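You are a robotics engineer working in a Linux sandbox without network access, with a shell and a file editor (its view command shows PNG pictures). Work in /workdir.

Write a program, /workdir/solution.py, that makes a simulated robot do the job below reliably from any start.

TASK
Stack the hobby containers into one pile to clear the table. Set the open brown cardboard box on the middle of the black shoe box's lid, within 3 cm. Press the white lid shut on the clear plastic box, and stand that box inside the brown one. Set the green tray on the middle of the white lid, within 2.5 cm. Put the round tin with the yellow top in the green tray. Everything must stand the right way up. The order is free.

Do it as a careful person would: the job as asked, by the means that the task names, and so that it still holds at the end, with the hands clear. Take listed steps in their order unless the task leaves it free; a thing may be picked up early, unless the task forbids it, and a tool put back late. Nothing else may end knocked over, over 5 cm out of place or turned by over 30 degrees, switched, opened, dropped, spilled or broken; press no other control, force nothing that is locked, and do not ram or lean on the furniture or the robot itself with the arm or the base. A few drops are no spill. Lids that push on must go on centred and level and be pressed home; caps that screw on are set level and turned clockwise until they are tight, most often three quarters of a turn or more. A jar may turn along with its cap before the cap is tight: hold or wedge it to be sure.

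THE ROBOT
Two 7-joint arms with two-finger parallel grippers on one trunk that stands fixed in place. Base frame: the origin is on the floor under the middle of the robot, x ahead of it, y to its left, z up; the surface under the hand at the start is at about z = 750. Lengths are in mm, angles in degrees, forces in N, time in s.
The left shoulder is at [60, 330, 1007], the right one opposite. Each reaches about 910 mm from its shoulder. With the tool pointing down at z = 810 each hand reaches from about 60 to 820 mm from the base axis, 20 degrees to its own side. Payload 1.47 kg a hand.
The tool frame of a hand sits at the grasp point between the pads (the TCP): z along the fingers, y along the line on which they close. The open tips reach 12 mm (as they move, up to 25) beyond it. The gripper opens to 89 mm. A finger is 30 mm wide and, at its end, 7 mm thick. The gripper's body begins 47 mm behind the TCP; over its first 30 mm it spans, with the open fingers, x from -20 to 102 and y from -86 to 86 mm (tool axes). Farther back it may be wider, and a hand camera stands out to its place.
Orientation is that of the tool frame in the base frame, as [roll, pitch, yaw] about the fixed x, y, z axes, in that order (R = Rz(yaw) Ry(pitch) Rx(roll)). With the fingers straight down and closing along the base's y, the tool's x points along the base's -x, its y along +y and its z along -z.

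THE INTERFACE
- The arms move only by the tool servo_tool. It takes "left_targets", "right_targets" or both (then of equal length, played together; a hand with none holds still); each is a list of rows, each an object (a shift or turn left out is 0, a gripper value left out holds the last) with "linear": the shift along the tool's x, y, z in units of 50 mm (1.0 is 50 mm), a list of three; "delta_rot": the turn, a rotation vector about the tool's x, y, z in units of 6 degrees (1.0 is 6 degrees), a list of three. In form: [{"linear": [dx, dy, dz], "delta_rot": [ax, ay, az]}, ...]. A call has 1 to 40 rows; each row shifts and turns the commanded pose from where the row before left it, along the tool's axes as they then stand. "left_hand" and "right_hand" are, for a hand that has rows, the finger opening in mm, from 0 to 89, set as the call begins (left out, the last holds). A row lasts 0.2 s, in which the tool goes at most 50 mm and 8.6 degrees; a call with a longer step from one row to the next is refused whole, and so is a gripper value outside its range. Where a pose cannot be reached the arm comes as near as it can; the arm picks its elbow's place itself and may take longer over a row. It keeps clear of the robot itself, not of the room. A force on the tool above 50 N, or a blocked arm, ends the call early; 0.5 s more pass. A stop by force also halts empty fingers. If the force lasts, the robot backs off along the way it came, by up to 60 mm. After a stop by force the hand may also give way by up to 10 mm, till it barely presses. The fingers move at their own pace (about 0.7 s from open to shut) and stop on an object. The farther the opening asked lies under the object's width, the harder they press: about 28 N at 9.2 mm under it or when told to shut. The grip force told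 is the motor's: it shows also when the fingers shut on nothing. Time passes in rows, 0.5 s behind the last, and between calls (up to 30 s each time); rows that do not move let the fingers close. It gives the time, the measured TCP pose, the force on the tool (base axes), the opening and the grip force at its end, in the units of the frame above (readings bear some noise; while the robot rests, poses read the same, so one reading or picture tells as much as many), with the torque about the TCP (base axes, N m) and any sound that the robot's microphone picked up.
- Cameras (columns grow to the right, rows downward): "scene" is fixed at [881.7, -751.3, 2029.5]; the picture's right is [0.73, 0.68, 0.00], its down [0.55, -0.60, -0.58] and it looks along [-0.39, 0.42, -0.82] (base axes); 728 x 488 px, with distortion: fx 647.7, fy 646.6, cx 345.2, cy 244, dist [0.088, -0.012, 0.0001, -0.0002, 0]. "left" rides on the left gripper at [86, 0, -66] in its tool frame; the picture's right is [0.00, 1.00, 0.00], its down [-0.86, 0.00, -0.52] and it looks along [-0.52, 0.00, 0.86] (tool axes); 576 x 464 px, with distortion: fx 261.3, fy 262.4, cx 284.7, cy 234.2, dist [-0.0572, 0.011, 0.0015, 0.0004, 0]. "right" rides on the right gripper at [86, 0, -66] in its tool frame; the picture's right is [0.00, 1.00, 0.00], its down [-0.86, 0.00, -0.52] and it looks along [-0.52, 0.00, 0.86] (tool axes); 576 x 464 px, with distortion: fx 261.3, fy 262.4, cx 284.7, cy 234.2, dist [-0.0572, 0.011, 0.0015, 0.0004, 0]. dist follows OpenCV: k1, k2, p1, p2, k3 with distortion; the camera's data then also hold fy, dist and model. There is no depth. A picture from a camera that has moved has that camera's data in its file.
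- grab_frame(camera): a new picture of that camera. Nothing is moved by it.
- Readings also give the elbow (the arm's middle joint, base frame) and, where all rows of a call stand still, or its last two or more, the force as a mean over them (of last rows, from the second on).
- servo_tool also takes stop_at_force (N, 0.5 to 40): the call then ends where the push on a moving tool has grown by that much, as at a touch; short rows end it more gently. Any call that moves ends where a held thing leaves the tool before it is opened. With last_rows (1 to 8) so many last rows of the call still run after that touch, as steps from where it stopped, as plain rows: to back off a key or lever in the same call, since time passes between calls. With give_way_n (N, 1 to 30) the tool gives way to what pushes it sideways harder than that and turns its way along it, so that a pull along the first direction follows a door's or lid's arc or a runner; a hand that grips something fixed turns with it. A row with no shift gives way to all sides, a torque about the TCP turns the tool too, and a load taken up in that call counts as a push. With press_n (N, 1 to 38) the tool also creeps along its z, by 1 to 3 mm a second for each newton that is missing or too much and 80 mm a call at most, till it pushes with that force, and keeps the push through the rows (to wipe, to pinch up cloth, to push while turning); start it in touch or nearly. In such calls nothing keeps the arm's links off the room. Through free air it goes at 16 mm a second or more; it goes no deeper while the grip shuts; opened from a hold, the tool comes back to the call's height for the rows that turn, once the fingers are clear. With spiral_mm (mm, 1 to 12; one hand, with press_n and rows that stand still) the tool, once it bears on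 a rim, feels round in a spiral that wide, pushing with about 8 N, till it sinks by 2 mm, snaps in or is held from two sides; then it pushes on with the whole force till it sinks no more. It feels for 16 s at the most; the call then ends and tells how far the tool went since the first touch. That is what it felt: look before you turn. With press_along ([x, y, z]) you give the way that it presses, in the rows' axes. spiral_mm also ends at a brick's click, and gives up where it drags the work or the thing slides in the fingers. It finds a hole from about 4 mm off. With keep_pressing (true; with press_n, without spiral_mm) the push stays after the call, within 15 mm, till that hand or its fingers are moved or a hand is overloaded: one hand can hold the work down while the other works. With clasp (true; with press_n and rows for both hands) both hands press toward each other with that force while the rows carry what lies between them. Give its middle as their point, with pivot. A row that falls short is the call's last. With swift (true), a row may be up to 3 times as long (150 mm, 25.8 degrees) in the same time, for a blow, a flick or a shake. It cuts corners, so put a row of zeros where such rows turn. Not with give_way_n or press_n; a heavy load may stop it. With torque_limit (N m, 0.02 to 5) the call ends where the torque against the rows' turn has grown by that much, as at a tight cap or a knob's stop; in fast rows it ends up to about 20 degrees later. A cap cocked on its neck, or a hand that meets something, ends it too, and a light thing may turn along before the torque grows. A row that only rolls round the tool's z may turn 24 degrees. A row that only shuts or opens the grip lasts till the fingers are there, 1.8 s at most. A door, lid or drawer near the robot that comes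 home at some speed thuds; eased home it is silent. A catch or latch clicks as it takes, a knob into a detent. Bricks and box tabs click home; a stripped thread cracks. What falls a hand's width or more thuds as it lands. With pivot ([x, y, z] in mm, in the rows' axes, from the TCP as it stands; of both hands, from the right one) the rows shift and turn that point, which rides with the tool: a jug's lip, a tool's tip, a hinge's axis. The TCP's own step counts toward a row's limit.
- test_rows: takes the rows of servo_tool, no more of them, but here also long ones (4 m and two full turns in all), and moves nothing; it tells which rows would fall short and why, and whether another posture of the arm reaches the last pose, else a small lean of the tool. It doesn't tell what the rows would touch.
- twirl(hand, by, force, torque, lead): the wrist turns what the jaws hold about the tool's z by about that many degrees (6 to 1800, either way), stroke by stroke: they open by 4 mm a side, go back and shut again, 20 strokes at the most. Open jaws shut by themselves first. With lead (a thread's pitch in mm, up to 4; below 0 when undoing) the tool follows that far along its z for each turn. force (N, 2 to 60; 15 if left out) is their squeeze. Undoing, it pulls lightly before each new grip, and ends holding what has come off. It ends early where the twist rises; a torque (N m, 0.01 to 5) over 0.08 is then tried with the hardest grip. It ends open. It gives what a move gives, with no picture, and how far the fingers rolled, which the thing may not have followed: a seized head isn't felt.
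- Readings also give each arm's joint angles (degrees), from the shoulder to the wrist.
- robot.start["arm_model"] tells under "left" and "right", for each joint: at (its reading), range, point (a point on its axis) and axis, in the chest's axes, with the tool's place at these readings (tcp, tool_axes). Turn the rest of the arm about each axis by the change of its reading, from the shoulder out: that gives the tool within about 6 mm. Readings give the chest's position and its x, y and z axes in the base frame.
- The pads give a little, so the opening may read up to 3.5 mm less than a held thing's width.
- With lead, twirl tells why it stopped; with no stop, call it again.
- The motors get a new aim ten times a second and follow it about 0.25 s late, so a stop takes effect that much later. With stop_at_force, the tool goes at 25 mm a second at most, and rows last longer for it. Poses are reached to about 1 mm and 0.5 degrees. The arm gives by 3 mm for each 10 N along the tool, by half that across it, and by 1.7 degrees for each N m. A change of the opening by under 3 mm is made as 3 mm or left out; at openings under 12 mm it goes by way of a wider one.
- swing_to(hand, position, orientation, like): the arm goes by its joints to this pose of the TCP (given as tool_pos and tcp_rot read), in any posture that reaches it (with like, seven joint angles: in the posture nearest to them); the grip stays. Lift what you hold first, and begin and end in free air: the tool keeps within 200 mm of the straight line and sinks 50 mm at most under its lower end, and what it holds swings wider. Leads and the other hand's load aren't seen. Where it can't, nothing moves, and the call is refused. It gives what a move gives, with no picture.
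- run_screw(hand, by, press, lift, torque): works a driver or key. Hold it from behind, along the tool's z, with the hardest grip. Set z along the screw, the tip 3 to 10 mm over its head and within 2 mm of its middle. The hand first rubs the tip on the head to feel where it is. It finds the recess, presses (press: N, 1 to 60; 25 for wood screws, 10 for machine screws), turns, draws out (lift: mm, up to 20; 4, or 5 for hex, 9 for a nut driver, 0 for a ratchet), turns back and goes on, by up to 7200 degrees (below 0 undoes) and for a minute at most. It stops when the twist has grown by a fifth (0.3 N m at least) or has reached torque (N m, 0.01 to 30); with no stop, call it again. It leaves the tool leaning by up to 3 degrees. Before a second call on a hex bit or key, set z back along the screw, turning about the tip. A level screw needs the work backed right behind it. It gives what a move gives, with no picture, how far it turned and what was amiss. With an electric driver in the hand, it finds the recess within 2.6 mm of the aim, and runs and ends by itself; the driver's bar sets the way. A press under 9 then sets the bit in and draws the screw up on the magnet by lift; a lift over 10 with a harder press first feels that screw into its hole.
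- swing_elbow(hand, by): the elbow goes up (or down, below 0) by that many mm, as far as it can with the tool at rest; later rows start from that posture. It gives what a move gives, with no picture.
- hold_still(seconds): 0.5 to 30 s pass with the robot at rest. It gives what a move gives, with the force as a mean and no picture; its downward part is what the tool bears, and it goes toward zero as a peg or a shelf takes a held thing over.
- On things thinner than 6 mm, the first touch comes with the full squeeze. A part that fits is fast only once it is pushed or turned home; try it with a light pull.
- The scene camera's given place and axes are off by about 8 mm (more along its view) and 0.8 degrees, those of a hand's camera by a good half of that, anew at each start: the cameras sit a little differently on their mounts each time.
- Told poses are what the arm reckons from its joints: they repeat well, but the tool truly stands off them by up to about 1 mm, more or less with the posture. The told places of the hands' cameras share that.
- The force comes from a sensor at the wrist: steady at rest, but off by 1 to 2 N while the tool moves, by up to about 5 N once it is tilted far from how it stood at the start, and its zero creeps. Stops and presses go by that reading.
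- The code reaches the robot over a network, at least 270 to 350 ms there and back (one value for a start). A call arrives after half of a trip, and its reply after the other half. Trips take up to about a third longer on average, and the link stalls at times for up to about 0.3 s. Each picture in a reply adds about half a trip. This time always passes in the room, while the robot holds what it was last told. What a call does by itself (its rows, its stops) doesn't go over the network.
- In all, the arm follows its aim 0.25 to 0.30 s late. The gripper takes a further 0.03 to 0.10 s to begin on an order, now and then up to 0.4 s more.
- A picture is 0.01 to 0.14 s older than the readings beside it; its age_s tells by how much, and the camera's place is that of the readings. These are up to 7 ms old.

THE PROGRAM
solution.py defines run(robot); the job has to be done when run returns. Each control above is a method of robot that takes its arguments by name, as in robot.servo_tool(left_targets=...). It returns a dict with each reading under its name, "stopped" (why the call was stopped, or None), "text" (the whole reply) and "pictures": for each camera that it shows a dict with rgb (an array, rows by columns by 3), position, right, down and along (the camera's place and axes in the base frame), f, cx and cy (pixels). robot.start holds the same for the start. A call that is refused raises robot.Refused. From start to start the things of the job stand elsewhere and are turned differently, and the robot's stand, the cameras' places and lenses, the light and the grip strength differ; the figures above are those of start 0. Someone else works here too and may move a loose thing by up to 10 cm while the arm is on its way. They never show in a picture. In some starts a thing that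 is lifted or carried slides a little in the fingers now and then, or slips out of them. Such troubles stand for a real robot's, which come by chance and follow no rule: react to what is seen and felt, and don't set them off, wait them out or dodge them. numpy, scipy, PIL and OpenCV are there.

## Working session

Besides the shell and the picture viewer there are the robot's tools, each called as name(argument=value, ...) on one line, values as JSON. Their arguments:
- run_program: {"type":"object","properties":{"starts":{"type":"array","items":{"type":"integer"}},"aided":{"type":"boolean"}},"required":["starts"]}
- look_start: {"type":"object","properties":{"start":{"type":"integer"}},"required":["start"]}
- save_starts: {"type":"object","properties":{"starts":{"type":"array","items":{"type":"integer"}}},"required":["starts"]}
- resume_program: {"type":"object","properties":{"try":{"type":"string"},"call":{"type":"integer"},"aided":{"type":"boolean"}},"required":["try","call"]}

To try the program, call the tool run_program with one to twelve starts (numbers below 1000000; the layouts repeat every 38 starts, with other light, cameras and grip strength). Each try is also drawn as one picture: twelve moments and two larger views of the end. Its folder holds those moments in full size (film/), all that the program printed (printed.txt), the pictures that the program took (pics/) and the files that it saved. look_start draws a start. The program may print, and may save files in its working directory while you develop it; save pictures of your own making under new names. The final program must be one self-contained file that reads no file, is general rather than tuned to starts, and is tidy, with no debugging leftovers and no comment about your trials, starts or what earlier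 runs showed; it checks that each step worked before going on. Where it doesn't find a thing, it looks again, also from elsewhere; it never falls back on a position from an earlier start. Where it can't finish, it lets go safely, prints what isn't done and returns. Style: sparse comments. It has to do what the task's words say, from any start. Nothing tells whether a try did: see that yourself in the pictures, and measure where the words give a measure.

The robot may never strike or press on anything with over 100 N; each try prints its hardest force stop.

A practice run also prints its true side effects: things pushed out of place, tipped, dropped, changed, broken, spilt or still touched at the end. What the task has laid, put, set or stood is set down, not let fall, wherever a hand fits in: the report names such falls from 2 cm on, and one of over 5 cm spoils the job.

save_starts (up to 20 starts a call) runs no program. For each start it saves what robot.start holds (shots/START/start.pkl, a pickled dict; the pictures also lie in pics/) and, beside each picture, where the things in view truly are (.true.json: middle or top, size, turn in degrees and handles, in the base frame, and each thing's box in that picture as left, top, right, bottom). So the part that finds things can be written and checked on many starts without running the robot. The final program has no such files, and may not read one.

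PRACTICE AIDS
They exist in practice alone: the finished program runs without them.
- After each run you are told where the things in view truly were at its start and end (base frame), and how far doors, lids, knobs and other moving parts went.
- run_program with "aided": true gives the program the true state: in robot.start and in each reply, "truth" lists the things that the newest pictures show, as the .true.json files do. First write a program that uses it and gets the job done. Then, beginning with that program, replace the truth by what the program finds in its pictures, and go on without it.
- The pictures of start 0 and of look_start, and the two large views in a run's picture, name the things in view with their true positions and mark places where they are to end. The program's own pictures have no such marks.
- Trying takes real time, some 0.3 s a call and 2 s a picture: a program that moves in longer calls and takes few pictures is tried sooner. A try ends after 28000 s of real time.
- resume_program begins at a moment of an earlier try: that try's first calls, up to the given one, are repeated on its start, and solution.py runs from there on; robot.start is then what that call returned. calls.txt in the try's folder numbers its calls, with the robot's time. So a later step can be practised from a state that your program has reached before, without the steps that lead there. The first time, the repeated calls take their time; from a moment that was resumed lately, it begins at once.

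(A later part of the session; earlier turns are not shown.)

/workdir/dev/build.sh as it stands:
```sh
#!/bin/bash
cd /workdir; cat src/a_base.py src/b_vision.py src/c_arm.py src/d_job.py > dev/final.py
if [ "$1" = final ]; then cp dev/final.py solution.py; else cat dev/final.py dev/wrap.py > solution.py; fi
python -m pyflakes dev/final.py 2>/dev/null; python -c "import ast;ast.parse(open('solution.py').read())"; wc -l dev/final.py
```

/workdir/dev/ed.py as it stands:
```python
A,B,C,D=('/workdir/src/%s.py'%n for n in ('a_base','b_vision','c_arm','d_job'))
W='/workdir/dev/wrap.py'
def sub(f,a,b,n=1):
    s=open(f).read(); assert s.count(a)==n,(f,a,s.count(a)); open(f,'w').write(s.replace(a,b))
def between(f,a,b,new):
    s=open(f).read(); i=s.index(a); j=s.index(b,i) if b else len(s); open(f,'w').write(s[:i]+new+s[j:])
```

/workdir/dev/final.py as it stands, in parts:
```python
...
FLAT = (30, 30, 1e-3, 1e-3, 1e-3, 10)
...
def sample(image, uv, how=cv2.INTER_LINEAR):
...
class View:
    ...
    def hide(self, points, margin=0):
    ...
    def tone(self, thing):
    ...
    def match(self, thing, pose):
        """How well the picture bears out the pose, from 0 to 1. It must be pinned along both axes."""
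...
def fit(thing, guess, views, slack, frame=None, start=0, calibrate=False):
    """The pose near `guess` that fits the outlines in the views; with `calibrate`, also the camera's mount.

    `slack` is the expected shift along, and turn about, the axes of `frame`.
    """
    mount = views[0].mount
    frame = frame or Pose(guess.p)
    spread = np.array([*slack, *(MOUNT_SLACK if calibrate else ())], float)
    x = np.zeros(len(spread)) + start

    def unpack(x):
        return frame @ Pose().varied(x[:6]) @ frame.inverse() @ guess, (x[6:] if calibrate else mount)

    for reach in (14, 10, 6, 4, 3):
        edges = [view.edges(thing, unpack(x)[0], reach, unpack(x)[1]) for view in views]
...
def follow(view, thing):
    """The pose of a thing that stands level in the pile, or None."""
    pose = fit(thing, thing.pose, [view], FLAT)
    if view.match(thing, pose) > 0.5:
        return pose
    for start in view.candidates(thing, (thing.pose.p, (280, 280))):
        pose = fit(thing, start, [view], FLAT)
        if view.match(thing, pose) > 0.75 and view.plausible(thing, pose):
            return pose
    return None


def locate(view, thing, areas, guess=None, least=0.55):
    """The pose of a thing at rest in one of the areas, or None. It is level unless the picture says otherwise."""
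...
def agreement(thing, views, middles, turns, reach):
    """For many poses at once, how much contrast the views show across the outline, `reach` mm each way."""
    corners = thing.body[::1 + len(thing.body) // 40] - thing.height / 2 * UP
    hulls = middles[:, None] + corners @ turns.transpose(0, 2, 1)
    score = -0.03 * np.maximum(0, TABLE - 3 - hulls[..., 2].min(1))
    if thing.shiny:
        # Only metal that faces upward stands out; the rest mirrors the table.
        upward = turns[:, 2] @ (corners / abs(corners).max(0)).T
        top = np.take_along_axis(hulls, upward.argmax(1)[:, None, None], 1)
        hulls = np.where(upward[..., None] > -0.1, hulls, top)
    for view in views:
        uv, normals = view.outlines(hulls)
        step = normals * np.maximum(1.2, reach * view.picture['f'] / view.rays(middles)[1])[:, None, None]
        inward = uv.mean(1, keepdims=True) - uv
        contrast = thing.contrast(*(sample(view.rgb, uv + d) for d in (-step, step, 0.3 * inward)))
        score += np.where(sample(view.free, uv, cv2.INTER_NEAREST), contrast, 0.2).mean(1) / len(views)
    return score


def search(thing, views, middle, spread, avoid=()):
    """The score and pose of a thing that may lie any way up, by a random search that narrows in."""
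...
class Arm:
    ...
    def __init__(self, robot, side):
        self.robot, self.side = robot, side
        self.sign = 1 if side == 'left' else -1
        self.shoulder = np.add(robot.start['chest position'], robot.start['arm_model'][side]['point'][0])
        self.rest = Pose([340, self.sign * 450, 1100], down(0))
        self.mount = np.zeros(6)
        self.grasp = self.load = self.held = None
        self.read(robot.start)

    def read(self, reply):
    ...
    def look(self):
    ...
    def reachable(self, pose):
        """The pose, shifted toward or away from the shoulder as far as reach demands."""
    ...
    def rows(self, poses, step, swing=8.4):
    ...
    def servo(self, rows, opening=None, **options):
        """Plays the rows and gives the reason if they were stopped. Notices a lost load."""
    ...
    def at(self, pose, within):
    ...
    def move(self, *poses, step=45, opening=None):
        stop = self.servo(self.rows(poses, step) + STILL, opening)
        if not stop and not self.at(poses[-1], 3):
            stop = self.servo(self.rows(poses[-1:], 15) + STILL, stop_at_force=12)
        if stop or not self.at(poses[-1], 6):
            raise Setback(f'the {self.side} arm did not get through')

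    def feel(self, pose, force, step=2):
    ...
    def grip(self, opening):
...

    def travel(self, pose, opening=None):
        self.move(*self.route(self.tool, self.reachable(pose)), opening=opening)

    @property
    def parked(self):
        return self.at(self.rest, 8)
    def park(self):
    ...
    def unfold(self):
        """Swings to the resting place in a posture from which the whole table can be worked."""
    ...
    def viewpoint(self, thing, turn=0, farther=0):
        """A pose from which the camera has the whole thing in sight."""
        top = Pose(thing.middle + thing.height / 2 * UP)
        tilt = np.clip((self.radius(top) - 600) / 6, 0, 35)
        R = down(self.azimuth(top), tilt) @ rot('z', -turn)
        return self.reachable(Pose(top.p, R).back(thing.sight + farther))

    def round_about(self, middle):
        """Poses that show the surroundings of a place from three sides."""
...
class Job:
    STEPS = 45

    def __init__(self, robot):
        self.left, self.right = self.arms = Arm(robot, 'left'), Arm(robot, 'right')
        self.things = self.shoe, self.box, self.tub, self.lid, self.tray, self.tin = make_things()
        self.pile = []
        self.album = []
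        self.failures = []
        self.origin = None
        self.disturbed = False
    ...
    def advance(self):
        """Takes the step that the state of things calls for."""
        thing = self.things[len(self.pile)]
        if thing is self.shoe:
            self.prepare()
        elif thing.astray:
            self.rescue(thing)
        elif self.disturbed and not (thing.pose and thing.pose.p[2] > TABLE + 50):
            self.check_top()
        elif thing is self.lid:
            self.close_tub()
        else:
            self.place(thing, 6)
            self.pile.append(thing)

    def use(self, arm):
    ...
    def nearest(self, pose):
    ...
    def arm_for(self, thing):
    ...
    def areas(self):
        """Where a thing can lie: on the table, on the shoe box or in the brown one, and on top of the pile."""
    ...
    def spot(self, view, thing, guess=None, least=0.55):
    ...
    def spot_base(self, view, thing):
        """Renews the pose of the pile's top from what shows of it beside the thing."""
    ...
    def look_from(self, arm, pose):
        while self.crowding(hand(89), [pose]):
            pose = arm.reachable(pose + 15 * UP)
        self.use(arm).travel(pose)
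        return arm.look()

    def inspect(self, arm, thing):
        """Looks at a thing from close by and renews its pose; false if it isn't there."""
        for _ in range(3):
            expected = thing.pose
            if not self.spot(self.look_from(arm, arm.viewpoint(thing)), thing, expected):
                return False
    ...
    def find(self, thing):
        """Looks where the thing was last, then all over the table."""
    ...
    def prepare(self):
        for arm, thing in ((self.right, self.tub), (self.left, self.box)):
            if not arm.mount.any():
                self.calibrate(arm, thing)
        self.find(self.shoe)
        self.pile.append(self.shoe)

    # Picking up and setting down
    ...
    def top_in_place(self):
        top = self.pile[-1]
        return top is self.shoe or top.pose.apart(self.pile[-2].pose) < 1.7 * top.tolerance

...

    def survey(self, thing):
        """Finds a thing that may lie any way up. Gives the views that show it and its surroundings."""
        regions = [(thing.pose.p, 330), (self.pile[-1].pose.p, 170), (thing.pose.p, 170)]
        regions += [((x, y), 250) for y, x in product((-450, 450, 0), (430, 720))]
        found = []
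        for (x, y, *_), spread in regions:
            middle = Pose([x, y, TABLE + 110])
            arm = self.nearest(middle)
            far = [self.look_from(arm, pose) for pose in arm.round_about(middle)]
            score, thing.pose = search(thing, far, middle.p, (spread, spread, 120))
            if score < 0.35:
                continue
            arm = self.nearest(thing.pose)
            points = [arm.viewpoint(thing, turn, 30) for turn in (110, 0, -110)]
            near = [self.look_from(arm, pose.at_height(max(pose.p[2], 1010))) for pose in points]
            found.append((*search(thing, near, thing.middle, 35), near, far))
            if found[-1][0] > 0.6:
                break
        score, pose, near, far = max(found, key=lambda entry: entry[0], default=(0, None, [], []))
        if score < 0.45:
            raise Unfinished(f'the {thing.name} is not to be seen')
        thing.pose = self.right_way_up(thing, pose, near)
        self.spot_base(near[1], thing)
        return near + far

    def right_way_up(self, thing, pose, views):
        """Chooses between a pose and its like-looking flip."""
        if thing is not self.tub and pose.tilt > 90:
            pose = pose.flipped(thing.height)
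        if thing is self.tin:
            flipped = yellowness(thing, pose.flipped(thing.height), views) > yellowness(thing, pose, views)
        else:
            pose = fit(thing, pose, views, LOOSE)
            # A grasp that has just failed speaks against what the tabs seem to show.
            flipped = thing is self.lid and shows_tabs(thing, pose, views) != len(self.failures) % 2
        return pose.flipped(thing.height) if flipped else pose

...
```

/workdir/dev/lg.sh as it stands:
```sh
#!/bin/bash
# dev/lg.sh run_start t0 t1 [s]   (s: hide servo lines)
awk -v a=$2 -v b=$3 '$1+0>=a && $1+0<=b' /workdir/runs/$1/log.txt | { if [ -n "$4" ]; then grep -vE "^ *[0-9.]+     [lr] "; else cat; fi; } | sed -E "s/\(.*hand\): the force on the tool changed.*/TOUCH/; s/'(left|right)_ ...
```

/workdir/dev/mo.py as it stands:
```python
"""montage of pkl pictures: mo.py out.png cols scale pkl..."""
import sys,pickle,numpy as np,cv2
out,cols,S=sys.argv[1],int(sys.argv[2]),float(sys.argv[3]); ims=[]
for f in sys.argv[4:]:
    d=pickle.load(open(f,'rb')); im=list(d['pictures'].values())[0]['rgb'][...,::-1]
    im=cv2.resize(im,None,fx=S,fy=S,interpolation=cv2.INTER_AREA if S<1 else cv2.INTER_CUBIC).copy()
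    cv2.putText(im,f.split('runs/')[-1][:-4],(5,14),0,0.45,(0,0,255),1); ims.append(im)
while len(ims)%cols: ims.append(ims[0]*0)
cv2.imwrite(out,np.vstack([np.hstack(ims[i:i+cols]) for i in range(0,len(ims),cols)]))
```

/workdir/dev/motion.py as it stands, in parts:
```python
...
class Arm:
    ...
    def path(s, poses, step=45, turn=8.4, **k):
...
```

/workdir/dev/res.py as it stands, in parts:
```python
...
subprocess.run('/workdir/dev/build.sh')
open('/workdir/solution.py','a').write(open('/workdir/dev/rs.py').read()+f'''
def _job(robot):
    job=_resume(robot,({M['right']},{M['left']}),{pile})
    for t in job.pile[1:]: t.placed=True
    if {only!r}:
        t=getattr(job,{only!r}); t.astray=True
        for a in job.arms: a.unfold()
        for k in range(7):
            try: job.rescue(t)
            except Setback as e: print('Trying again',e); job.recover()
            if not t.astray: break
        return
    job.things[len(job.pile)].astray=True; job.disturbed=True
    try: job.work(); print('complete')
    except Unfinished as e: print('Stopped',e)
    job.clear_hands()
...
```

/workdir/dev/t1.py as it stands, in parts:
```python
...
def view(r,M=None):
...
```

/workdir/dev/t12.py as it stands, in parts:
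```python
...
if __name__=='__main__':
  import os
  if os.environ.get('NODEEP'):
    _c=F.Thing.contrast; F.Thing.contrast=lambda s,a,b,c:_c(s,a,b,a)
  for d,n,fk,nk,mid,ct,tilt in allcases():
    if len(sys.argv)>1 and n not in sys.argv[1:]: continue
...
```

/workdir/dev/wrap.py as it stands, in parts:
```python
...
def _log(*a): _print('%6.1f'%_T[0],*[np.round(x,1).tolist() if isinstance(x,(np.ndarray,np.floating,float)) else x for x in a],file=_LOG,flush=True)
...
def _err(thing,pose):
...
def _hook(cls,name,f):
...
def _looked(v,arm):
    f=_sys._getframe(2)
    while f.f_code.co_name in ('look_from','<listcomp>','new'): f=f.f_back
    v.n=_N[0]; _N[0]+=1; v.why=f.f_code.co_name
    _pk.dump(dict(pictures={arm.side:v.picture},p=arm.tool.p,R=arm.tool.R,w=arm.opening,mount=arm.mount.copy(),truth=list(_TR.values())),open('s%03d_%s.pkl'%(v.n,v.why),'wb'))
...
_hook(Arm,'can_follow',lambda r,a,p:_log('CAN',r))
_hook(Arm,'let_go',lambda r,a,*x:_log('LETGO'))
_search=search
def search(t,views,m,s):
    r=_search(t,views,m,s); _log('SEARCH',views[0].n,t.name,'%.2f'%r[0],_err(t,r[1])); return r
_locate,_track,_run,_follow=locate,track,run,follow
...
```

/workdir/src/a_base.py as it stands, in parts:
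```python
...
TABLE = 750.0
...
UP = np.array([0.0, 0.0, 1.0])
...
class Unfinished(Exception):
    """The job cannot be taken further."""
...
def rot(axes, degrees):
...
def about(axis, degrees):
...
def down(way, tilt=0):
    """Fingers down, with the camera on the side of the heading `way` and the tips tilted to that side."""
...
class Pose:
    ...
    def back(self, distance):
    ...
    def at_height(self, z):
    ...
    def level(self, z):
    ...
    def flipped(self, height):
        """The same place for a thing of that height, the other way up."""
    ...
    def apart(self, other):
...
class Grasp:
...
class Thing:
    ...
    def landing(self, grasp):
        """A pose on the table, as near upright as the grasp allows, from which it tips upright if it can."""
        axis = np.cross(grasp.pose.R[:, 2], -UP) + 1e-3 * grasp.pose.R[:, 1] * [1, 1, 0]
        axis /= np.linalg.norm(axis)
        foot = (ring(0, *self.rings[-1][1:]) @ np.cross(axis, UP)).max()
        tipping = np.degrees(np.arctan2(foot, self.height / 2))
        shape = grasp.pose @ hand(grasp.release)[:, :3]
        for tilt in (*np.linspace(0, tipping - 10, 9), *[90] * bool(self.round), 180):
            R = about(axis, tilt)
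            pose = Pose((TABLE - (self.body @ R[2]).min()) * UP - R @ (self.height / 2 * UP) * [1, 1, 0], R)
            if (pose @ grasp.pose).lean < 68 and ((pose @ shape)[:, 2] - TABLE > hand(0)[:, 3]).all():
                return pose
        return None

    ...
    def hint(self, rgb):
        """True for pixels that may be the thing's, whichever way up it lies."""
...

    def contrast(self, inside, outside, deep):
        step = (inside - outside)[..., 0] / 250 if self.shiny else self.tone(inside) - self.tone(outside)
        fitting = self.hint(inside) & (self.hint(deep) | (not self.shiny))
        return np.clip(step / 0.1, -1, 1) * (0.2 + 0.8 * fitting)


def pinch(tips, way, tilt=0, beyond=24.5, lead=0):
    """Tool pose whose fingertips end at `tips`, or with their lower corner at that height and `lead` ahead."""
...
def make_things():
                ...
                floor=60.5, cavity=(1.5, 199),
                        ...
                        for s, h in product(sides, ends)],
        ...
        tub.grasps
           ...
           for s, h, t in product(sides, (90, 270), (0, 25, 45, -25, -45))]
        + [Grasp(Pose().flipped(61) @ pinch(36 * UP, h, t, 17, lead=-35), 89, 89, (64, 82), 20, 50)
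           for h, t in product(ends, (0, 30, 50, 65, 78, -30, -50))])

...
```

```bash
cd /workdir && python - <<'EOF'
import sys; sys.path.insert(0,'dev')
from ed import *
sub(A,"""    def contrast(self, inside, outside, deep):""","""    def contrast(self, inside, outside):""")
sub(A,"""        fitting = self.hint(inside) & (self.hint(deep) | (not self.shiny))
        return np.clip(step / 0.1, -1, 1) * (0.2 + 0.8 * fitting)""","""        return np.clip(step / 0.1, -1, 1) * (0.2 + 0.8 * self.hint(inside))""")
sub(B,"""        inward = uv.mean(1, keepdims=True) - uv
        contrast = thing.contrast(*(sample(view.rgb, uv + d) for d in (-step, step, 0.3 * inward)))
""","""        contrast = thing.contrast(sample(view.rgb, uv - step), sample(view.rgb, uv + step))
""")
s=open('dev/t12.py').read()
s=s.replace("  import os\n  if os.environ.get('NODEEP'):\n    _c=F.Thing.contrast; F.Thing.contrast=lambda s,a,b,c:_c(s,a,b,a)\n","")
open('dev/t12.py','w').write(s)
EOF
dev/build.sh; python dev/mo.py /tmp/m.png 3 0.8 runs/033_start7/s10[6-9]_* runs/033_start7/s11[01]_*
```

```text
1372 dev/final.py
```

View /tmp/m.png

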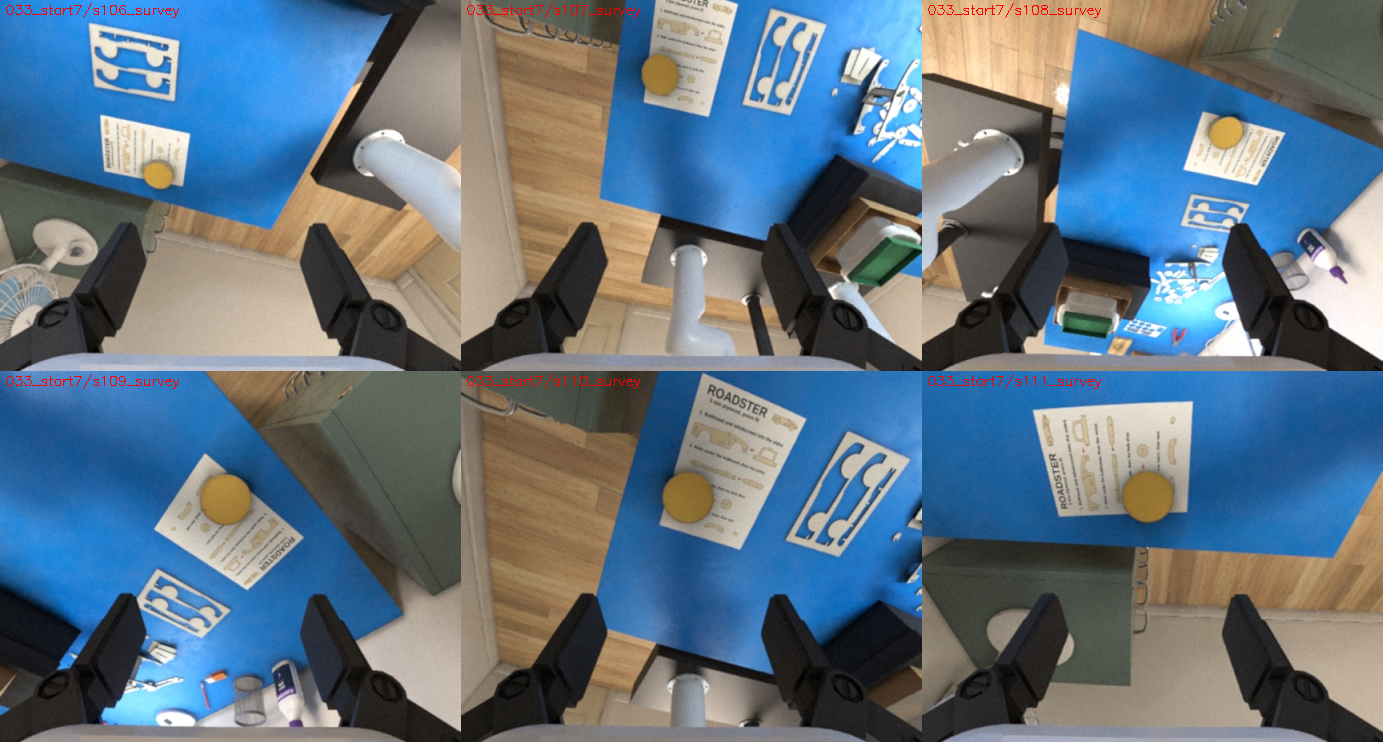

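```bash
cd /workdir && python - <<'EOF'
import sys; sys.path.insert(0,'dev')
from ed import *
sub(A,"""        step = (inside - outside)[..., 0] / 250 if self.shiny else self.tone(inside) - self.tone(outside)
""","""        step = self.tone(inside) - self.tone(outside)
        if self.shiny:
            step = np.maximum(step * (self.tone(inside) > 0.2), (inside - outside)[..., 0] / 250)
""")
EOF
dev/build.sh; python dev/t12.py tin > /tmp/a.txt 2>&1 & 
cd /workdir; dev/lg.sh 033_start8 0 75 s | head -40; wait; cat /tmp/a.txt
```

```text
1374 dev/final.py
 10.1 SEE 0 overviews clear box 1.00 [428.9, -497.7, 750.0] y161.6 t0.0 ERR [5.8, -5.1, 0.5] -0.4 (true t0)
 14.1 SEE 1 inspect clear box 1.00 [430.4, -489.8, 750.0] y161.5 t0.0 ERR [4.8, 2.8, 0.5] -0.5 (true t0)
 16.0 SEE 2 calibrate clear box 1.00 [430.4, -489.6, 750.0] y161.5 t0.0 ERR [4.7, 3.0, 0.5] -0.5 (true t0)
 20.4 SEE 3 calibrate clear box 1.00 [424.3, -495.0, 750.0] y161.4 t0.0 ERR [0.6, -4.0, 0.5] -0.6 (true t0)
 24.6 SEE 4 calibrate clear box 1.00 [433.0, -490.0, 750.0] y161.5 t0.0 ERR [7.3, 3.4, 0.5] -0.5 (true t0)
 29.0 SEE 5 calibrate clear box 1.00 [423.0, -486.0, 750.0] y161.8 t0.0 ERR [-3.5, 4.1, 0.5] -0.2 (true t0)
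 29.0 CAL right [1.5, -0.15, 3.03, -0.75, 0.25, 0.05] [425.5, -490.3, 750.0] y161.6 t0.0 ERR [0.2, 0.8, 0.5] -0.4 (true t0)
 36.5 SEE 6 overviews brown box 0.98 [398.6, 361.6, 750.0] y27.0 t0.0 ERR [-2.6, 0.6, -0.0] 1.0 (true t0)
 40.6 SEE 7 inspect brown box 0.51 [394.7, 358.9, 750.0] y26.7 t0.0 ERR [2.1, 1.3, -0.0] 0.7 (true t0)
 42.4 SEE 8 calibrate brown box 0.51 [394.5, 359.0, 750.0] y26.7 t0.0 ERR [2.2, 1.2, -0.0] 0.7 (true t0)
 46.8 SEE 9 calibrate brown box 0.93 [392.5, 362.7, 745.8] y26.7 t0.1 ERR [2.4, -3.1, -4.2] 0.7 (true t0)
 51.2 SEE 10 calibrate brown box 0.92 [395.5, 360.5, 750.0] y26.8 t0.0 ERR [0.6, 0.2, -0.0] 0.8 (true t0)
 55.6 SEE 11 calibrate brown box 0.57 [397.1, 361.8, 750.0] y26.7 t0.0 ERR [-1.3, -0.3, -0.0] 0.7 (true t0)
 55.6 CAL left [-6.5, 1.03, -4.44, -0.19, 0.46, 0.42] [395.4, 361.6, 750.0] y26.6 t0.0 ERR [0.3, -0.9, -0.0] 0.6 (true t0)
 55.6 SEE 6 overviews black shoe box 0.94 [441.5, 101.0, 750.0] y0.3 t0.0 ERR [1.5, 1.0, -0.0] 0.3 (true t0)
 61.0 SEE 12 inspect black shoe box 0.68 [409.4, 100.7, 750.0] y0.3 t0.0 ERR [-30.6, 0.7, -0.0] 0.3 (true t0)
 64.2 SEE 13 inspect brown box 1.00 [395.3, 361.5, 750.0] y26.6 t0.0 ERR [0.4, -0.8, -0.0] 0.6 (true t0)
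 64.2 PLAN brown box left [20.0, 105.5, 36.0] head 26.6 tilt 0.0
 66.4 SEE 14 confirm brown box 0.96 [395.7, 361.1, 750.0] y26.7 t0.0 ERR [0.2, -0.3, 0.0] 0.7 (true t0)
 69.6 SEE 15 confirm brown box 0.81 [420.6, 429.6, 757.4] y116.3 t0.6 ERR [-18.9, -4.9, 7.4] -89.7 (true t0)
 69.6 SAY Trying again: the brown box has been moved.
 72.5 LETGO
031_start24 49 tin t 144 z904 | far 0.91/2 | near 0.94/2
031_start26 53 tin t 0 z884 | far 1.00/2 | near 1.00/2
031_start27 49 tin t 0 z945 | far 1.00/3 | near 0.99/2
031_start28 46 tin t 0 z884 | far 1.00/2 | near 1.00/4
031_start29 36 tin t 0 z884 | far 1.00/1 | near 1.00/2
031_start30 45 tin t 180 z762 | far 0.88/3 | near 0.87/3
/028_start2 7 tin t 180 z762 | far 0.88/3 | near 0.85/3
029_start22 3 tin t 90 z787 | far 0.71/7 | near 0.70/8
/032_start2 78 tin t 180 z762 | far 0.90/2 | near 0.88/3
/032_start2 86 tin t 180 z762 | far 0.86/5 | near 0.75/5
/032_start2 102 tin t 0 z762 | far 1.00/4 | near 1.00/3
/033_start4 87 tin t 90 z910 | far 0.62/153 0.59/286 0.54/145 | FALSE 0.68/167
/033_start4 95 tin t 90 z910 | far 0.60/170 0.61/146 0.55/14 | FALSE 0.45/160
/033_start4 101 tin t 90 z910 | far 0.61/423 0.61/3 | near 0.73/5
/033_start4 109 tin t 90 z910 | far 0.61/4 | FALSE 0.57/238
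/033_start4 143 tin t 90 z909 | far 0.73/1 | FALSE 0.56/218
/033_start5 55 tin t 0 z762 | far 0.93/6 | near 1.00/2
/033_start6 117 tin t 14 z962 | far 1.00/1 | near 1.00/2
/033_start6 125 tin t 0 z762 | far 1.00/3 | near 1.00/2
/033_start7 76 tin t 0 z762 | far 0.62/610 0.61/547 0.61/486 | FALSE 0.58/554
/033_start7 82 tin t 0 z762 | far 0.59/620 0.56/596 0.58/527 | FALSE 0.62/591
/033_start7 94 tin t 0 z762 | far 0.53/1230 0.50/1221 0.52/1138 | FALSE 0.52/1229
/033_start7 100 tin t 0 z762 | far 0.61/723 0.60/1229 0.60/1106 | FALSE 0.54/1229
/033_start7 106 tin t 0 z762 | far 0.94/2 | near 0.86/2
/033_start8 49 tin t 180 z12 | far 0.56/1585 0.57/1548 0.53/1559 | FALSE 0.55/1546
/033_start8 55 tin t 180 z12 | far 0.53/1732 0.49/1502 0.48/1810 | FALSE 0.32/1694
/033_start8 67 tin t 180 z12 | far 0.50/2206 0.49/2139 0.46/2098 | FALSE 0.45/1993
/033_start8 73 tin t 180 z12 | far 0.57/2207 0.51/2165 0.50/2222 | FALSE 0.42/2208
/033_start8 79 tin t 180 z12 | far 0.46/1435 0.50/1215 0.43/1560 | FALSE 0.43/1553
```

```bash
cd /workdir && cat dev/ov.py | head -30; python dev/mo.py /tmp/m.png 2 1.1 runs/033_start8/s006_* runs/033_start8/s012_*; grep -h "black shoe box" runs/0{2[4-9],3*}_*/log.txt | grep -E "SEE|FOLLOW" | awk '{print $2,$4,$8}' | sort | awk '{k=$1" "$2; n[k]++; s[k]=s[k]" "$3} END{for(k in n) print k,n[k],s[k]}'
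```

```text
"""overlay: python dev/ov.py out.png pkl name [truth|fit]"""
import sys,pickle
sys.path.insert(0,'/workdir/dev')
import numpy as np,cv2
import final as F
NAMES={'black shoe box':'shoe box','brown box':'kit box','clear box':'lidded parts box','white lid':'lid','green tray':'parts tray','round tin':'tin of beeswax'}
TH=dict(zip(('shoe','box','tub','lid','tray','tin'),F.make_things()))
def load(f):
    d=pickle.load(open(f,'rb')); pic=list(d['pictures'].values())[0]
    return F.View(pic,d['mount'],F.Pose(d['p'],d['R']),d['w']),{t['name']:t for t in d['truth']}
def truepose(th,tr):
    t=tr[NAMES[th.name]]; c=np.array(t['centre'],float); c[2]-=t['size'][2]/2
    if th.name=='black shoe box': c[2]=750
    return F.Pose(c,F.rot('z',t['yaw']))
def draw(v,th,pose,S=2,im=None):
    if im is None:
        im=cv2.resize(v.picture['rgb'][...,::-1],None,fx=S,fy=S,interpolation=cv2.INTER_CUBIC).copy()
        m=cv2.resize(v.free,None,fx=S,fy=S,interpolation=cv2.INTER_NEAREST)==0
        im[m]=(im[m]*0.6).astype(np.uint8)
    e=v.edges(th,pose,4); mis=v.misfit(pose,e); uv=v.project(pose@e[0])
    for p,q,d,m in zip(uv,e[1],e[3],mis):
        cv2.circle(im,tuple(((p+.5)*S).astype(int).tolist()),1,(0,255,0) if d and abs(m)<1.5 else (0,0,255),-1)
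        if d and abs(m)>=1.5: cv2.circle(im,tuple(((q+.5)*S).astype(int).tolist()),1,(0,255,255),-1)
    return im
if __name__=='__main__':
    ims=[]
    for a in sys.argv[2:]:
        f,n=a.split(':')[:2]; v,tr=load(f); th=TH[n]; p=truepose(th,tr)
        sl=getattr(F,a.split(':')[2]) if a.count(':')>1 else None
        if sl: p=F.fit(th,p,[v],sl)
FOLLOW inspect 19  0.00 0.00 0.00 0.00 0.00 0.00 0.00 0.00 0.00 0.00 0.00 0.54 0.57 0.61 0.70 0.75 0.76 0.76 0.85
SEE inspect 24  0.00 0.67 0.68 0.73 0.75 0.76 0.76 0.77 0.78 0.79 0.80 0.82 0.84 0.87 0.88 0.89 0.90 0.90 0.91 0.91 0.91 0.91 0.91 0.92
FOLLOW put 15  0.00 0.00 0.00 0.00 0.00 0.00 0.00 0.00 0.00 0.00 0.56 0.61 0.62 0.68 0.69
SEE overviews 43  0.00 0.00 0.00 0.00 0.00 0.00 0.00 0.00 0.00 0.00 0.00 0.00 0.00 0.00 0.00 0.00 0.00 0.00 0.00 0.81 0.81 0.81 0.82 0.85 0.88 0.89 0.90 0.91 0.91 0.92 0.93 0.94 0.94 0.94 0.94 0.94 0.94 0.95 0.95 0.96 0.96 0.96 0.97
FOLLOW survey 2  0.00 0.00
```

View /tmp/m.png

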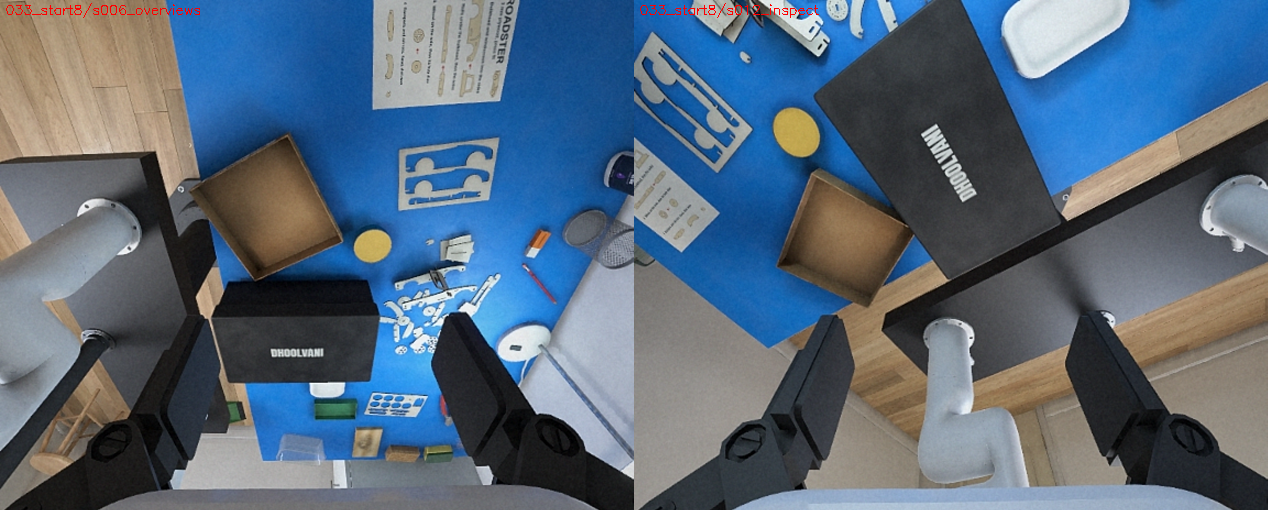

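```bash
cd /workdir && python - <<'EOF'
import sys; sys.path.insert(0,'dev')
from ed import *
# landing
sub(A,"""        for tilt in (*np.linspace(0, tipping - 10, 9), *[90] * bool(self.round), 180):
            R = about(axis, tilt)
""","""        halfway = [about(axis, 90)] if self.round else [rot('x', 118)] if self.clear else []
        for R in (*(about(axis, tilt) for tilt in np.linspace(0, tipping - 10, 9)), *halfway, about(axis, 180)):
""")
sub(A,'''"""A pose on the table, as near upright as the grasp allows, from which it tips upright if it can."""''',
'''"""A pose on the table from which it tips upright; failing that, onto its side; or else upside down."""''')
sub(A,"""        + [Grasp(Pose().flipped(61) @ pinch(36 * UP, h, t, 17, lead=-35), 89, 89, (64, 82), 20, 50)
           for h, t in product(ends, (0, 30, 50, 65, 78, -30, -50))])""","""        + [Grasp(Pose().flipped(61) @ pinch(38 * UP, h, t, 17), 89, 89, (64, 82), 20, 50)
           for h, t in product(ends, (0, 25, -25, 50, -50))])""")
# vision
sub(B,"""    mount = views[0].mount
    frame = frame""","""    frame = frame""")
sub(B,"(x[6:] if calibrate else mount)","(x[6:] if calibrate else None)")
sub(B,"view.match(thing, pose) > 0.75 and view.plausible","view.match(thing, pose) > 0.8 and view.plausible")
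# arm
sub(C,"""        self.grasp = self.load = self.held = None
""","""        self.grasp = self.load = self.held = None
        self.cramped = False
""")
sub(C,"""        if stop or not self.at(poses[-1], 6):
            raise""","""        if stop or not self.at(poses[-1], 6):
            self.cramped = not stop
            raise""")
sub(C,"""    def travel(self, pose, opening=None):
""","""    def travel(self, pose, opening=None):
        if self.cramped:
            self.servo(self.rows([self.reachable(self.tool.at_height(max(1120, self.tool.p[2])))], 25))
            self.cramped = not self.unfold()
""")
sub(C,"""        return self.reachable(Pose(top.p, R).back(thing.sight + farther))""",
"""        return self.reachable(Pose(top.p, R) @ Pose([0.45 * (thing.sight - 160), 0, -thing.sight - farther]))""")
# job
sub(D,"    STEPS = 45\n","    STEPS, MISSES = 40, 7\n")
sub(D,"""        if thing is self.shoe:
            self.prepare()
""","""        if thing.misses >= self.MISSES:
            raise Unfinished(f'the {thing.name} cannot be gripped')
        if thing is self.shoe:
            self.prepare()
""")
sub(D,"""        self.use(arm).travel(pose)
        return arm.look()
""","""        self.use(arm)
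        try:
            arm.travel(pose)
        except Setback:
            if not arm.cramped:
                raise
        return arm.look()
""")
sub(D,"""        self.find(self.shoe)
        self.pile.append(self.shoe)
""","""        # From one side alone, an edge of the shoe box may be lost against the robot's dark stand.
        shoe = self.shoe
        self.find(shoe)
        arm = self.arm_for(shoe)
        views = [shoe.view] + [self.look_from(arm, arm.viewpoint(shoe, turn)) for turn in (-90, 90)]
        guesses = [locate(view, shoe, self.areas(), shoe.pose) or shoe.pose for view in views]
        shoe.pose = max((fit(shoe, guess.level(TABLE), views, FLAT) for guess in guesses),
                        key=lambda pose: sum(view.match(shoe, pose) for view in views))
        self.pile.append(shoe)
""")
sub(D,"< 1.7 * top.tolerance","< 1.4 * top.tolerance")
between(D,"    def survey(self, thing):","    def right_way_up",'''    def search_from(self, arm, poses, thing):
        """Pictures to search a thing in. The lid is blanked out where it might pass for the clear box."""
        views = [self.look_from(arm, pose) for pose in poses]
        if thing is self.tub and any(self.spot(view, self.lid, least=0.8) for view in views):
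            for view in views:
                view.hide(self.lid.pose @ self.lid.body, 5)
        return views

    def sightings(self, thing):
        """Scores and poses for a thing, with the near and far views: round its last place, then all over."""
        regions = [(thing.pose.p, 330), (self.pile[-1].pose.p, 170)]
        regions += [((x, y), 250) for y, x in product((-450, 450, 0), (430, 720))]
        examined = []
        for (x, y, *_), spread in regions:
            middle = Pose([x, y, TABLE + 110])
            far = self.search_from(self.nearest(middle), self.nearest(middle).round_about(middle), thing)
            for _ in range(2):
                score, thing.pose = search(thing, far, middle.p, (spread, spread, 120), examined)
                if score < (0.55 if thing.shiny else 0.4):
                    break
                examined.append(thing.middle)
                arm = self.nearest(thing.pose)
                poses = [arm.viewpoint(thing, turn, 30) for turn in (110, 0, -110)]
                near = self.search_from(arm, [pose.at_height(max(pose.p[2], 1010)) for pose in poses], thing)
                score, pose = search(thing, near, thing.middle, 35)
                yield score - 0.04 * sum(tool.apart(pose) < 60 for tool in self.failures), pose, near, far

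    def survey(self, thing):
        """Finds a thing that may lie any way up. Gives the views that show it and its surroundings."""
        score = 0
        for count, sighting in enumerate(self.sightings(thing)):
            if sighting[0] > score:
                score, pose, near, far = sighting
            if score > max(0.6, 0.76 - 0.04 * count):
                break
        if score < 0.5:
            raise Unfinished(f'the {thing.name} is not to be seen')
        thing.pose = self.right_way_up(thing, pose, near)
        self.spot_base(near[1], thing)
        return near + far

''')
sub(W,"def search(t,views,m,s):\n    r=_search(t,views,m,s);","def search(t,views,m,s,*a):\n    r=_search(t,views,m,s,*a);")
sub(W,"('look_from','<listcomp>','new')","('look_from','<listcomp>','new','search_from')")
sub(W,"_hook(Arm,'let_go'","_hook(Arm,'unfold',lambda r,a:_log('UNFOLD',a.side,r))\n_hook(Job,'prepare',lambda r,j:_log('SHOE',_err(j.shoe,j.shoe.pose)))\n_hook(Arm,'let_go'")
EOF
dev/build.sh; cat dev/t9.py; cat dev/rs.py; cat dev/call.sh; dev/call.sh 033_start1 131
```

```text
1408 dev/final.py
import sys; sys.path.insert(0,'/workdir/dev')
from final import *
import collections
for t in make_things()[1:]:
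    t.pose=Pose(); seen=set(); print(t.name,len(t.rescues))
    for i,g in enumerate(t.rescues):
        sh=hand(g.opening); P=g.pose
        fing=min(t.distance(P.back(b)@sh[:54,:3]).min() for b in (0,10,20,40))
        body=(t.distance(P@sh[54:,:3])-sh[54:,3]).min()
        # pad overlap: points of the closing plane(s) that meet the thing
        tip=fingertip(g.opening if g.opening>60 else 10)
        pad=np.array([(x,y,tip-u) for x in np.linspace(-15,15,7) for u in np.linspace(0,36,10) for y in np.arange(-g.opening/2,g.opening/2,0.7)])
        hit=(t.distance(P@pad)<0.3).reshape(70,-1); n=hit.any(1).sum(); ys=np.arange(-g.opening/2,g.opening/2,0.7)[hit.any(0)]
        L=t.landing(g)
        key=(round(P.lean),round(fing),round(body),int(n),(round(ys.min()),round(ys.max())) if len(ys) else None,(round(L.tilt),round((L@P).lean)) if L else None)
        if key not in seen and (not t.round or i<6 or key[:1]+key[-1:] not in {k[:1]+k[-1:] for k in seen}): print('  ',i,'lean/fing/body/pad/span/land',key)
        seen.add(key)

# ======== resume helpers
def _resume(robot, mounts, pile=()):
    st=robot.start
    if 'arm_model' not in st:
        st['arm_model']={s:{'point':[[60,g*330,0]]} for s,g in (('left',1),('right',-1))}; _log('no arm model')
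    job=Job(robot); job.right.mount[:],job.left.mount[:]=mounts
    robot.grab_frame(camera='scene')
    if 'shoe box' not in _TR and 'box lid' in _TR: _TR['shoe box']=dict(_TR['box lid'],size=[317,199,0])
    for t in job.things:
        tr=_TR.get(_NAMES[t.name])
        if tr:
            c=np.array(tr['centre'],float); c[2]-=tr['size'][2]/2
            if t is job.shoe: c[2]=750
            t.pose=Pose(c,rot('z',tr['yaw']))
    job.pile=[job.shoe]+[getattr(job,n) for n in pile]
    return job
_M={2:([2.94,-2.75,2.95,-0.21,0.4,0.18],[-5.05,-1.23,-3.81,0.05,0.18,0.19]),
    22:([2.51,0.51,11.66,0.26,0.67,0.37],[-3.62,2.09,-2.43,-0.09,0.47,0.36]),
    3:([3.57,-3.6,1.53,0.01,0.01,-0.06],[1.81,-3.26,-6.9,-0.35,-0.14,-0.08])}
def _which(robot):
    robot.grab_frame(camera='scene'); c=_TR['kit box']['centre']
    return min(((2,(411,461.8)),(22,(416.8,432)),(3,(331.8,477.1))),key=lambda s:np.hypot(c[0]-s[1][0],c[1]-s[1][1]))[0]
#!/bin/bash
# first call at or after time t
grep -E "[0-9]" /workdir/runs/$1/calls.txt | awk -v t=$2 '{ for(i=1;i<=NF;i++) if ($i ~ /^[0-9]+\.[0-9]+$/) { if ($i+0>=t) {print; exit}; break } }'
69 131.2 s servo_tool
```

```bash
cd /workdir && python dev/t9.py | sed -n '/clear box/,/white lid/p'; dev/lg.sh 033_start1 110 135 s; python dev/res.py 033_start1 box tub
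```

```text
clear box 34
   0 lean/fing/body/pad/span/land (6, 10, 11, 70, (-4, 1), (0, 6))
   1 lean/fing/body/pad/span/land (6, 10, 11, 70, (-1, 4), (0, 6))
   4 lean/fing/body/pad/span/land (8, 15, 23, 70, (-1, 3), (0, 8))
   5 lean/fing/body/pad/span/land (26, 14, 11, 61, (-1, 3), (0, 26))
   6 lean/fing/body/pad/span/land (46, 6, 3, 60, (-1, 3), (0, 46))
   9 lean/fing/body/pad/span/land (8, 15, 23, 70, (-2, 0), (0, 8))
   10 lean/fing/body/pad/span/land (26, 14, 11, 61, (-2, 0), (0, 26))
   11 lean/fing/body/pad/span/land (46, 6, 3, 60, (-2, 0), (0, 46))
   24 lean/fing/body/pad/span/land (180, 7, 28, 35, (-37, 37), (118, 62))
   25 lean/fing/body/pad/span/land (155, 7, 22, 28, (-37, 37), (118, 65))
   26 lean/fing/body/pad/span/land (155, 7, 19, 28, (-37, 37), (118, 65))
   27 lean/fing/body/pad/span/land (130, 7, 2, 27, (-37, 37), (180, 50))
   28 lean/fing/body/pad/span/land (130, 7, -4, 27, (-37, 37), (180, 50))
white lid 72
 116.0 TRACK 22 take clear box 0.69 [364.6, -487.8, 748.6] y143.9 t1.4 ERR [-0.2, -0.3, -0.9] -0.1 (true t0)
 131.2 SAY Trying again: the clear box was DROPPED.
1408 dev/final.py
```

resume_program(try="033_start1", call=69, aided=true)

```text
start 1: the program crashed; ended at 135 s after 3 calls; force stops 0; side effects: food box tipped; food box was dropped, not set down; lidded parts box was let fall 18 cm into its place; picture: runs/034_start1/film.png
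truly, at the start (base frame, mm): kit box middle [398.0, 286.0, 768.0], turned -22.0 degrees; box lid middle [440.0, 0.0, 852.0], turned 0.0 degrees; lidded parts box middle [365.0, -487.0, 780.0], turned -36.0 degrees; kit box top [398.0, 286.0, 751.0], turned -22.0 degrees; parts tray middle [764.0, -228.0, 758.0], turned 0.0 degrees; lid middle [510.0, -230.0, 763.0], turned -90.0 degrees; tin of beeswax middle [593.0, 167.0, 762.0], turned 99.0 degrees; parts tray top [764.0, -228.0, 751.0], turned 0.0 degrees; shoe box middle [440.0, 0.0, 808.0], turned 0.0 degrees; front bumper middle [643.0, -23.0, 751.0], turned -12.0 degrees; side panel middle [735.0, 90.0, 807.0], turned 18.0 degrees; rear bumper middle [667.0, 10.0, 751.0], turned -49.0 degrees; hub disc middle [686.0, 33.0, 751.0], turned -25.0 degrees; windscreen frame middle [735.0, 119.0, 789.0], turned 108.0 degrees; dashboard middle [716.0, 41.0, 751.0], turned -109.0 degrees; hub disc middle [694.0, -28.0, 751.0], turned -132.0 degrees
truly, at the end (base frame, mm): 
Traceback (most recent call last):
  File "solution.py", line 1473, in run
    try: _run(_Robot(robot))
         ~~~~^^^^^^^^^^^^^^^
  File "solution.py", line 1506, in _job
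    try: job.rescue(t)
         ~~~~~~~~~~^^^
  File "solution.py", line 1308, in rescue
    views = self.survey(thing)
  File "solution.py", line 1442, in new
    r=old(*a,**k); f(r,*a,**k); return r
  File "solution.py", line 1241, in survey
    for count, sighting in enumerate(self.sightings(thing)):
                           ~~~~~~~~~^^^^^^^^^^^^^^^^^^^^^^^
  File "solution.py", line 1221, in sightings
    regions = [(thing.pose.p, 330), (self.pile[-1].pose.p, 170)]
                ^^^^^^^^^^^^
AttributeError: 'NoneType' object has no attribute 'p'
```

```bash
cd /workdir && ls runs | tail -2; python dev/sum.py 034
```

```text
033_start8
034_start1
1:  134.5 CRASH Traceback (most recent call last): AttributeError: 'NoneType' object has no attribute 'p'
```

```bash
cd /workdir && python - <<'EOF'
import sys; sys.path.insert(0,'dev')
from ed import *
sub('/workdir/dev/res.py',"    if {only!r}:\n","    for t in job.things: t.pose=t.pose or (Pose({sys.argv[4] if len(sys.argv)>4 else '(450,-250,750)'}) if t is job.things[len(job.pile)] else None)\n    if {only!r}:\n")
EOF
python dev/res.py 033_start1 box tub
```

```text
1408 dev/final.py
```

resume_program(try="033_start1", call=69, aided=true)

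```text
start 1: the program crashed; ended at 135 s after 3 calls; force stops 0; side effects: food box tipped; food box was dropped, not set down; lidded parts box was let fall 18 cm into its place; picture: runs/035_start1/film.png
truly, at the start (base frame, mm): kit box middle [398.0, 286.0, 768.0], turned -22.0 degrees; box lid middle [440.0, 0.0, 852.0], turned 0.0 degrees; lidded parts box middle [365.0, -487.0, 780.0], turned -36.0 degrees; kit box top [398.0, 286.0, 751.0], turned -22.0 degrees; parts tray middle [764.0, -228.0, 758.0], turned 0.0 degrees; lid middle [510.0, -230.0, 763.0], turned -90.0 degrees; tin of beeswax middle [593.0, 167.0, 762.0], turned 99.0 degrees; parts tray top [764.0, -228.0, 751.0], turned 0.0 degrees; shoe box middle [440.0, 0.0, 808.0], turned 0.0 degrees; front bumper middle [643.0, -23.0, 751.0], turned -12.0 degrees; side panel middle [735.0, 90.0, 807.0], turned 18.0 degrees; rear bumper middle [667.0, 10.0, 751.0], turned -49.0 degrees; hub disc middle [686.0, 33.0, 751.0], turned -25.0 degrees; windscreen frame middle [735.0, 119.0, 789.0], turned 108.0 degrees; dashboard middle [716.0, 41.0, 751.0], turned -109.0 degrees; hub disc middle [694.0, -28.0, 751.0], turned -132.0 degrees
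truly, at the end (base frame, mm): 
Traceback (most recent call last):
  File "solution.py", line 1473, in run
    try: _run(_Robot(robot))
         ~~~~^^^^^^^^^^^^^^^
  File "solution.py", line 1507, in _job
    try: job.rescue(t)
         ~~~~~~~~~~^^^
  File "solution.py", line 1308, in rescue
    views = self.survey(thing)
  File "solution.py", line 1442, in new
    r=old(*a,**k); f(r,*a,**k); return r
  File "solution.py", line 1241, in survey
    for count, sighting in enumerate(self.sightings(thing)):
                           ~~~~~~~~~^^^^^^^^^^^^^^^^^^^^^^^
  File "solution.py", line 1221, in sightings
    regions = [(thing.pose.p, 330), (self.pile[-1].pose.p, 170)]
                                     ^^^^^^^^^^^^^^^^^^^^
AttributeError: 'NoneType' object has no attribute 'p'
```

```bash
cd /workdir && python dev/sum.py 035
```

```text
1:  134.5 CRASH Traceback (most recent call last): AttributeError: 'NoneType' object has no attribute 'p'
```

```bash
cd /workdir && python - <<'EOF'
import sys; sys.path.insert(0,'dev')
from ed import *
sub('/workdir/dev/rs.py',"    robot.grab_frame(camera='scene')\n    if 'shoe box'","    robot.grab_frame(camera='scene')\n    for a in job.arms: a.grip(89); a.cramped=True; a.park()\n    for c in ('scene','left','right'): robot.grab_frame(camera=c)\n    if 'shoe box'")
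EOF
python dev/res.py 033_start1 box tub
```

```text
1408 dev/final.py
```

resume_program(try="033_start1", call=69, aided=true)

```text
start 1: the program crashed; ended at 143 s after 11 calls; force stops 0; side effects: food box tipped; food box was dropped, not set down; lidded parts box was let fall 18 cm into its place; picture: runs/036_start1/film.png
truly, at the start (base frame, mm): kit box middle [398.0, 286.0, 768.0], turned -22.0 degrees; box lid middle [440.0, 0.0, 852.0], turned 0.0 degrees; lidded parts box middle [365.0, -487.0, 780.0], turned -36.0 degrees; kit box top [398.0, 286.0, 751.0], turned -22.0 degrees; parts tray middle [764.0, -228.0, 758.0], turned 0.0 degrees; lid middle [510.0, -230.0, 763.0], turned -90.0 degrees; tin of beeswax middle [593.0, 167.0, 762.0], turned 99.0 degrees; parts tray top [764.0, -228.0, 751.0], turned 0.0 degrees; shoe box middle [440.0, 0.0, 808.0], turned 0.0 degrees; front bumper middle [643.0, -23.0, 751.0], turned -12.0 degrees; side panel middle [735.0, 90.0, 807.0], turned 18.0 degrees; rear bumper middle [667.0, 10.0, 751.0], turned -49.0 degrees; hub disc middle [686.0, 33.0, 751.0], turned -25.0 degrees; windscreen frame middle [735.0, 119.0, 789.0], turned 108.0 degrees; dashboard middle [716.0, 41.0, 751.0], turned -109.0 degrees; hub disc middle [694.0, -28.0, 751.0], turned -132.0 degrees
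truly, at the end (base frame, mm): 
Traceback (most recent call last):
  File "solution.py", line 1473, in run
    try: _run(_Robot(robot))
         ~~~~^^^^^^^^^^^^^^^
  File "solution.py", line 1509, in _job
    try: job.rescue(t)
         ~~~~~~~~~~^^^
  File "solution.py", line 1308, in rescue
    views = self.survey(thing)
  File "solution.py", line 1442, in new
    r=old(*a,**k); f(r,*a,**k); return r
  File "solution.py", line 1241, in survey
    for count, sighting in enumerate(self.sightings(thing)):
                           ~~~~~~~~~^^^^^^^^^^^^^^^^^^^^^^^
  File "solution.py", line 1221, in sightings
    regions = [(thing.pose.p, 330), (self.pile[-1].pose.p, 170)]
                                     ^^^^^^^^^^^^^^^^^^^^
AttributeError: 'NoneType' object has no attribute 'p'
```

```bash
cd /workdir && python dev/sum.py 036
```

```text
1:  143.0 CRASH Traceback (most recent call last): AttributeError: 'NoneType' object has no attribute 'p'
```

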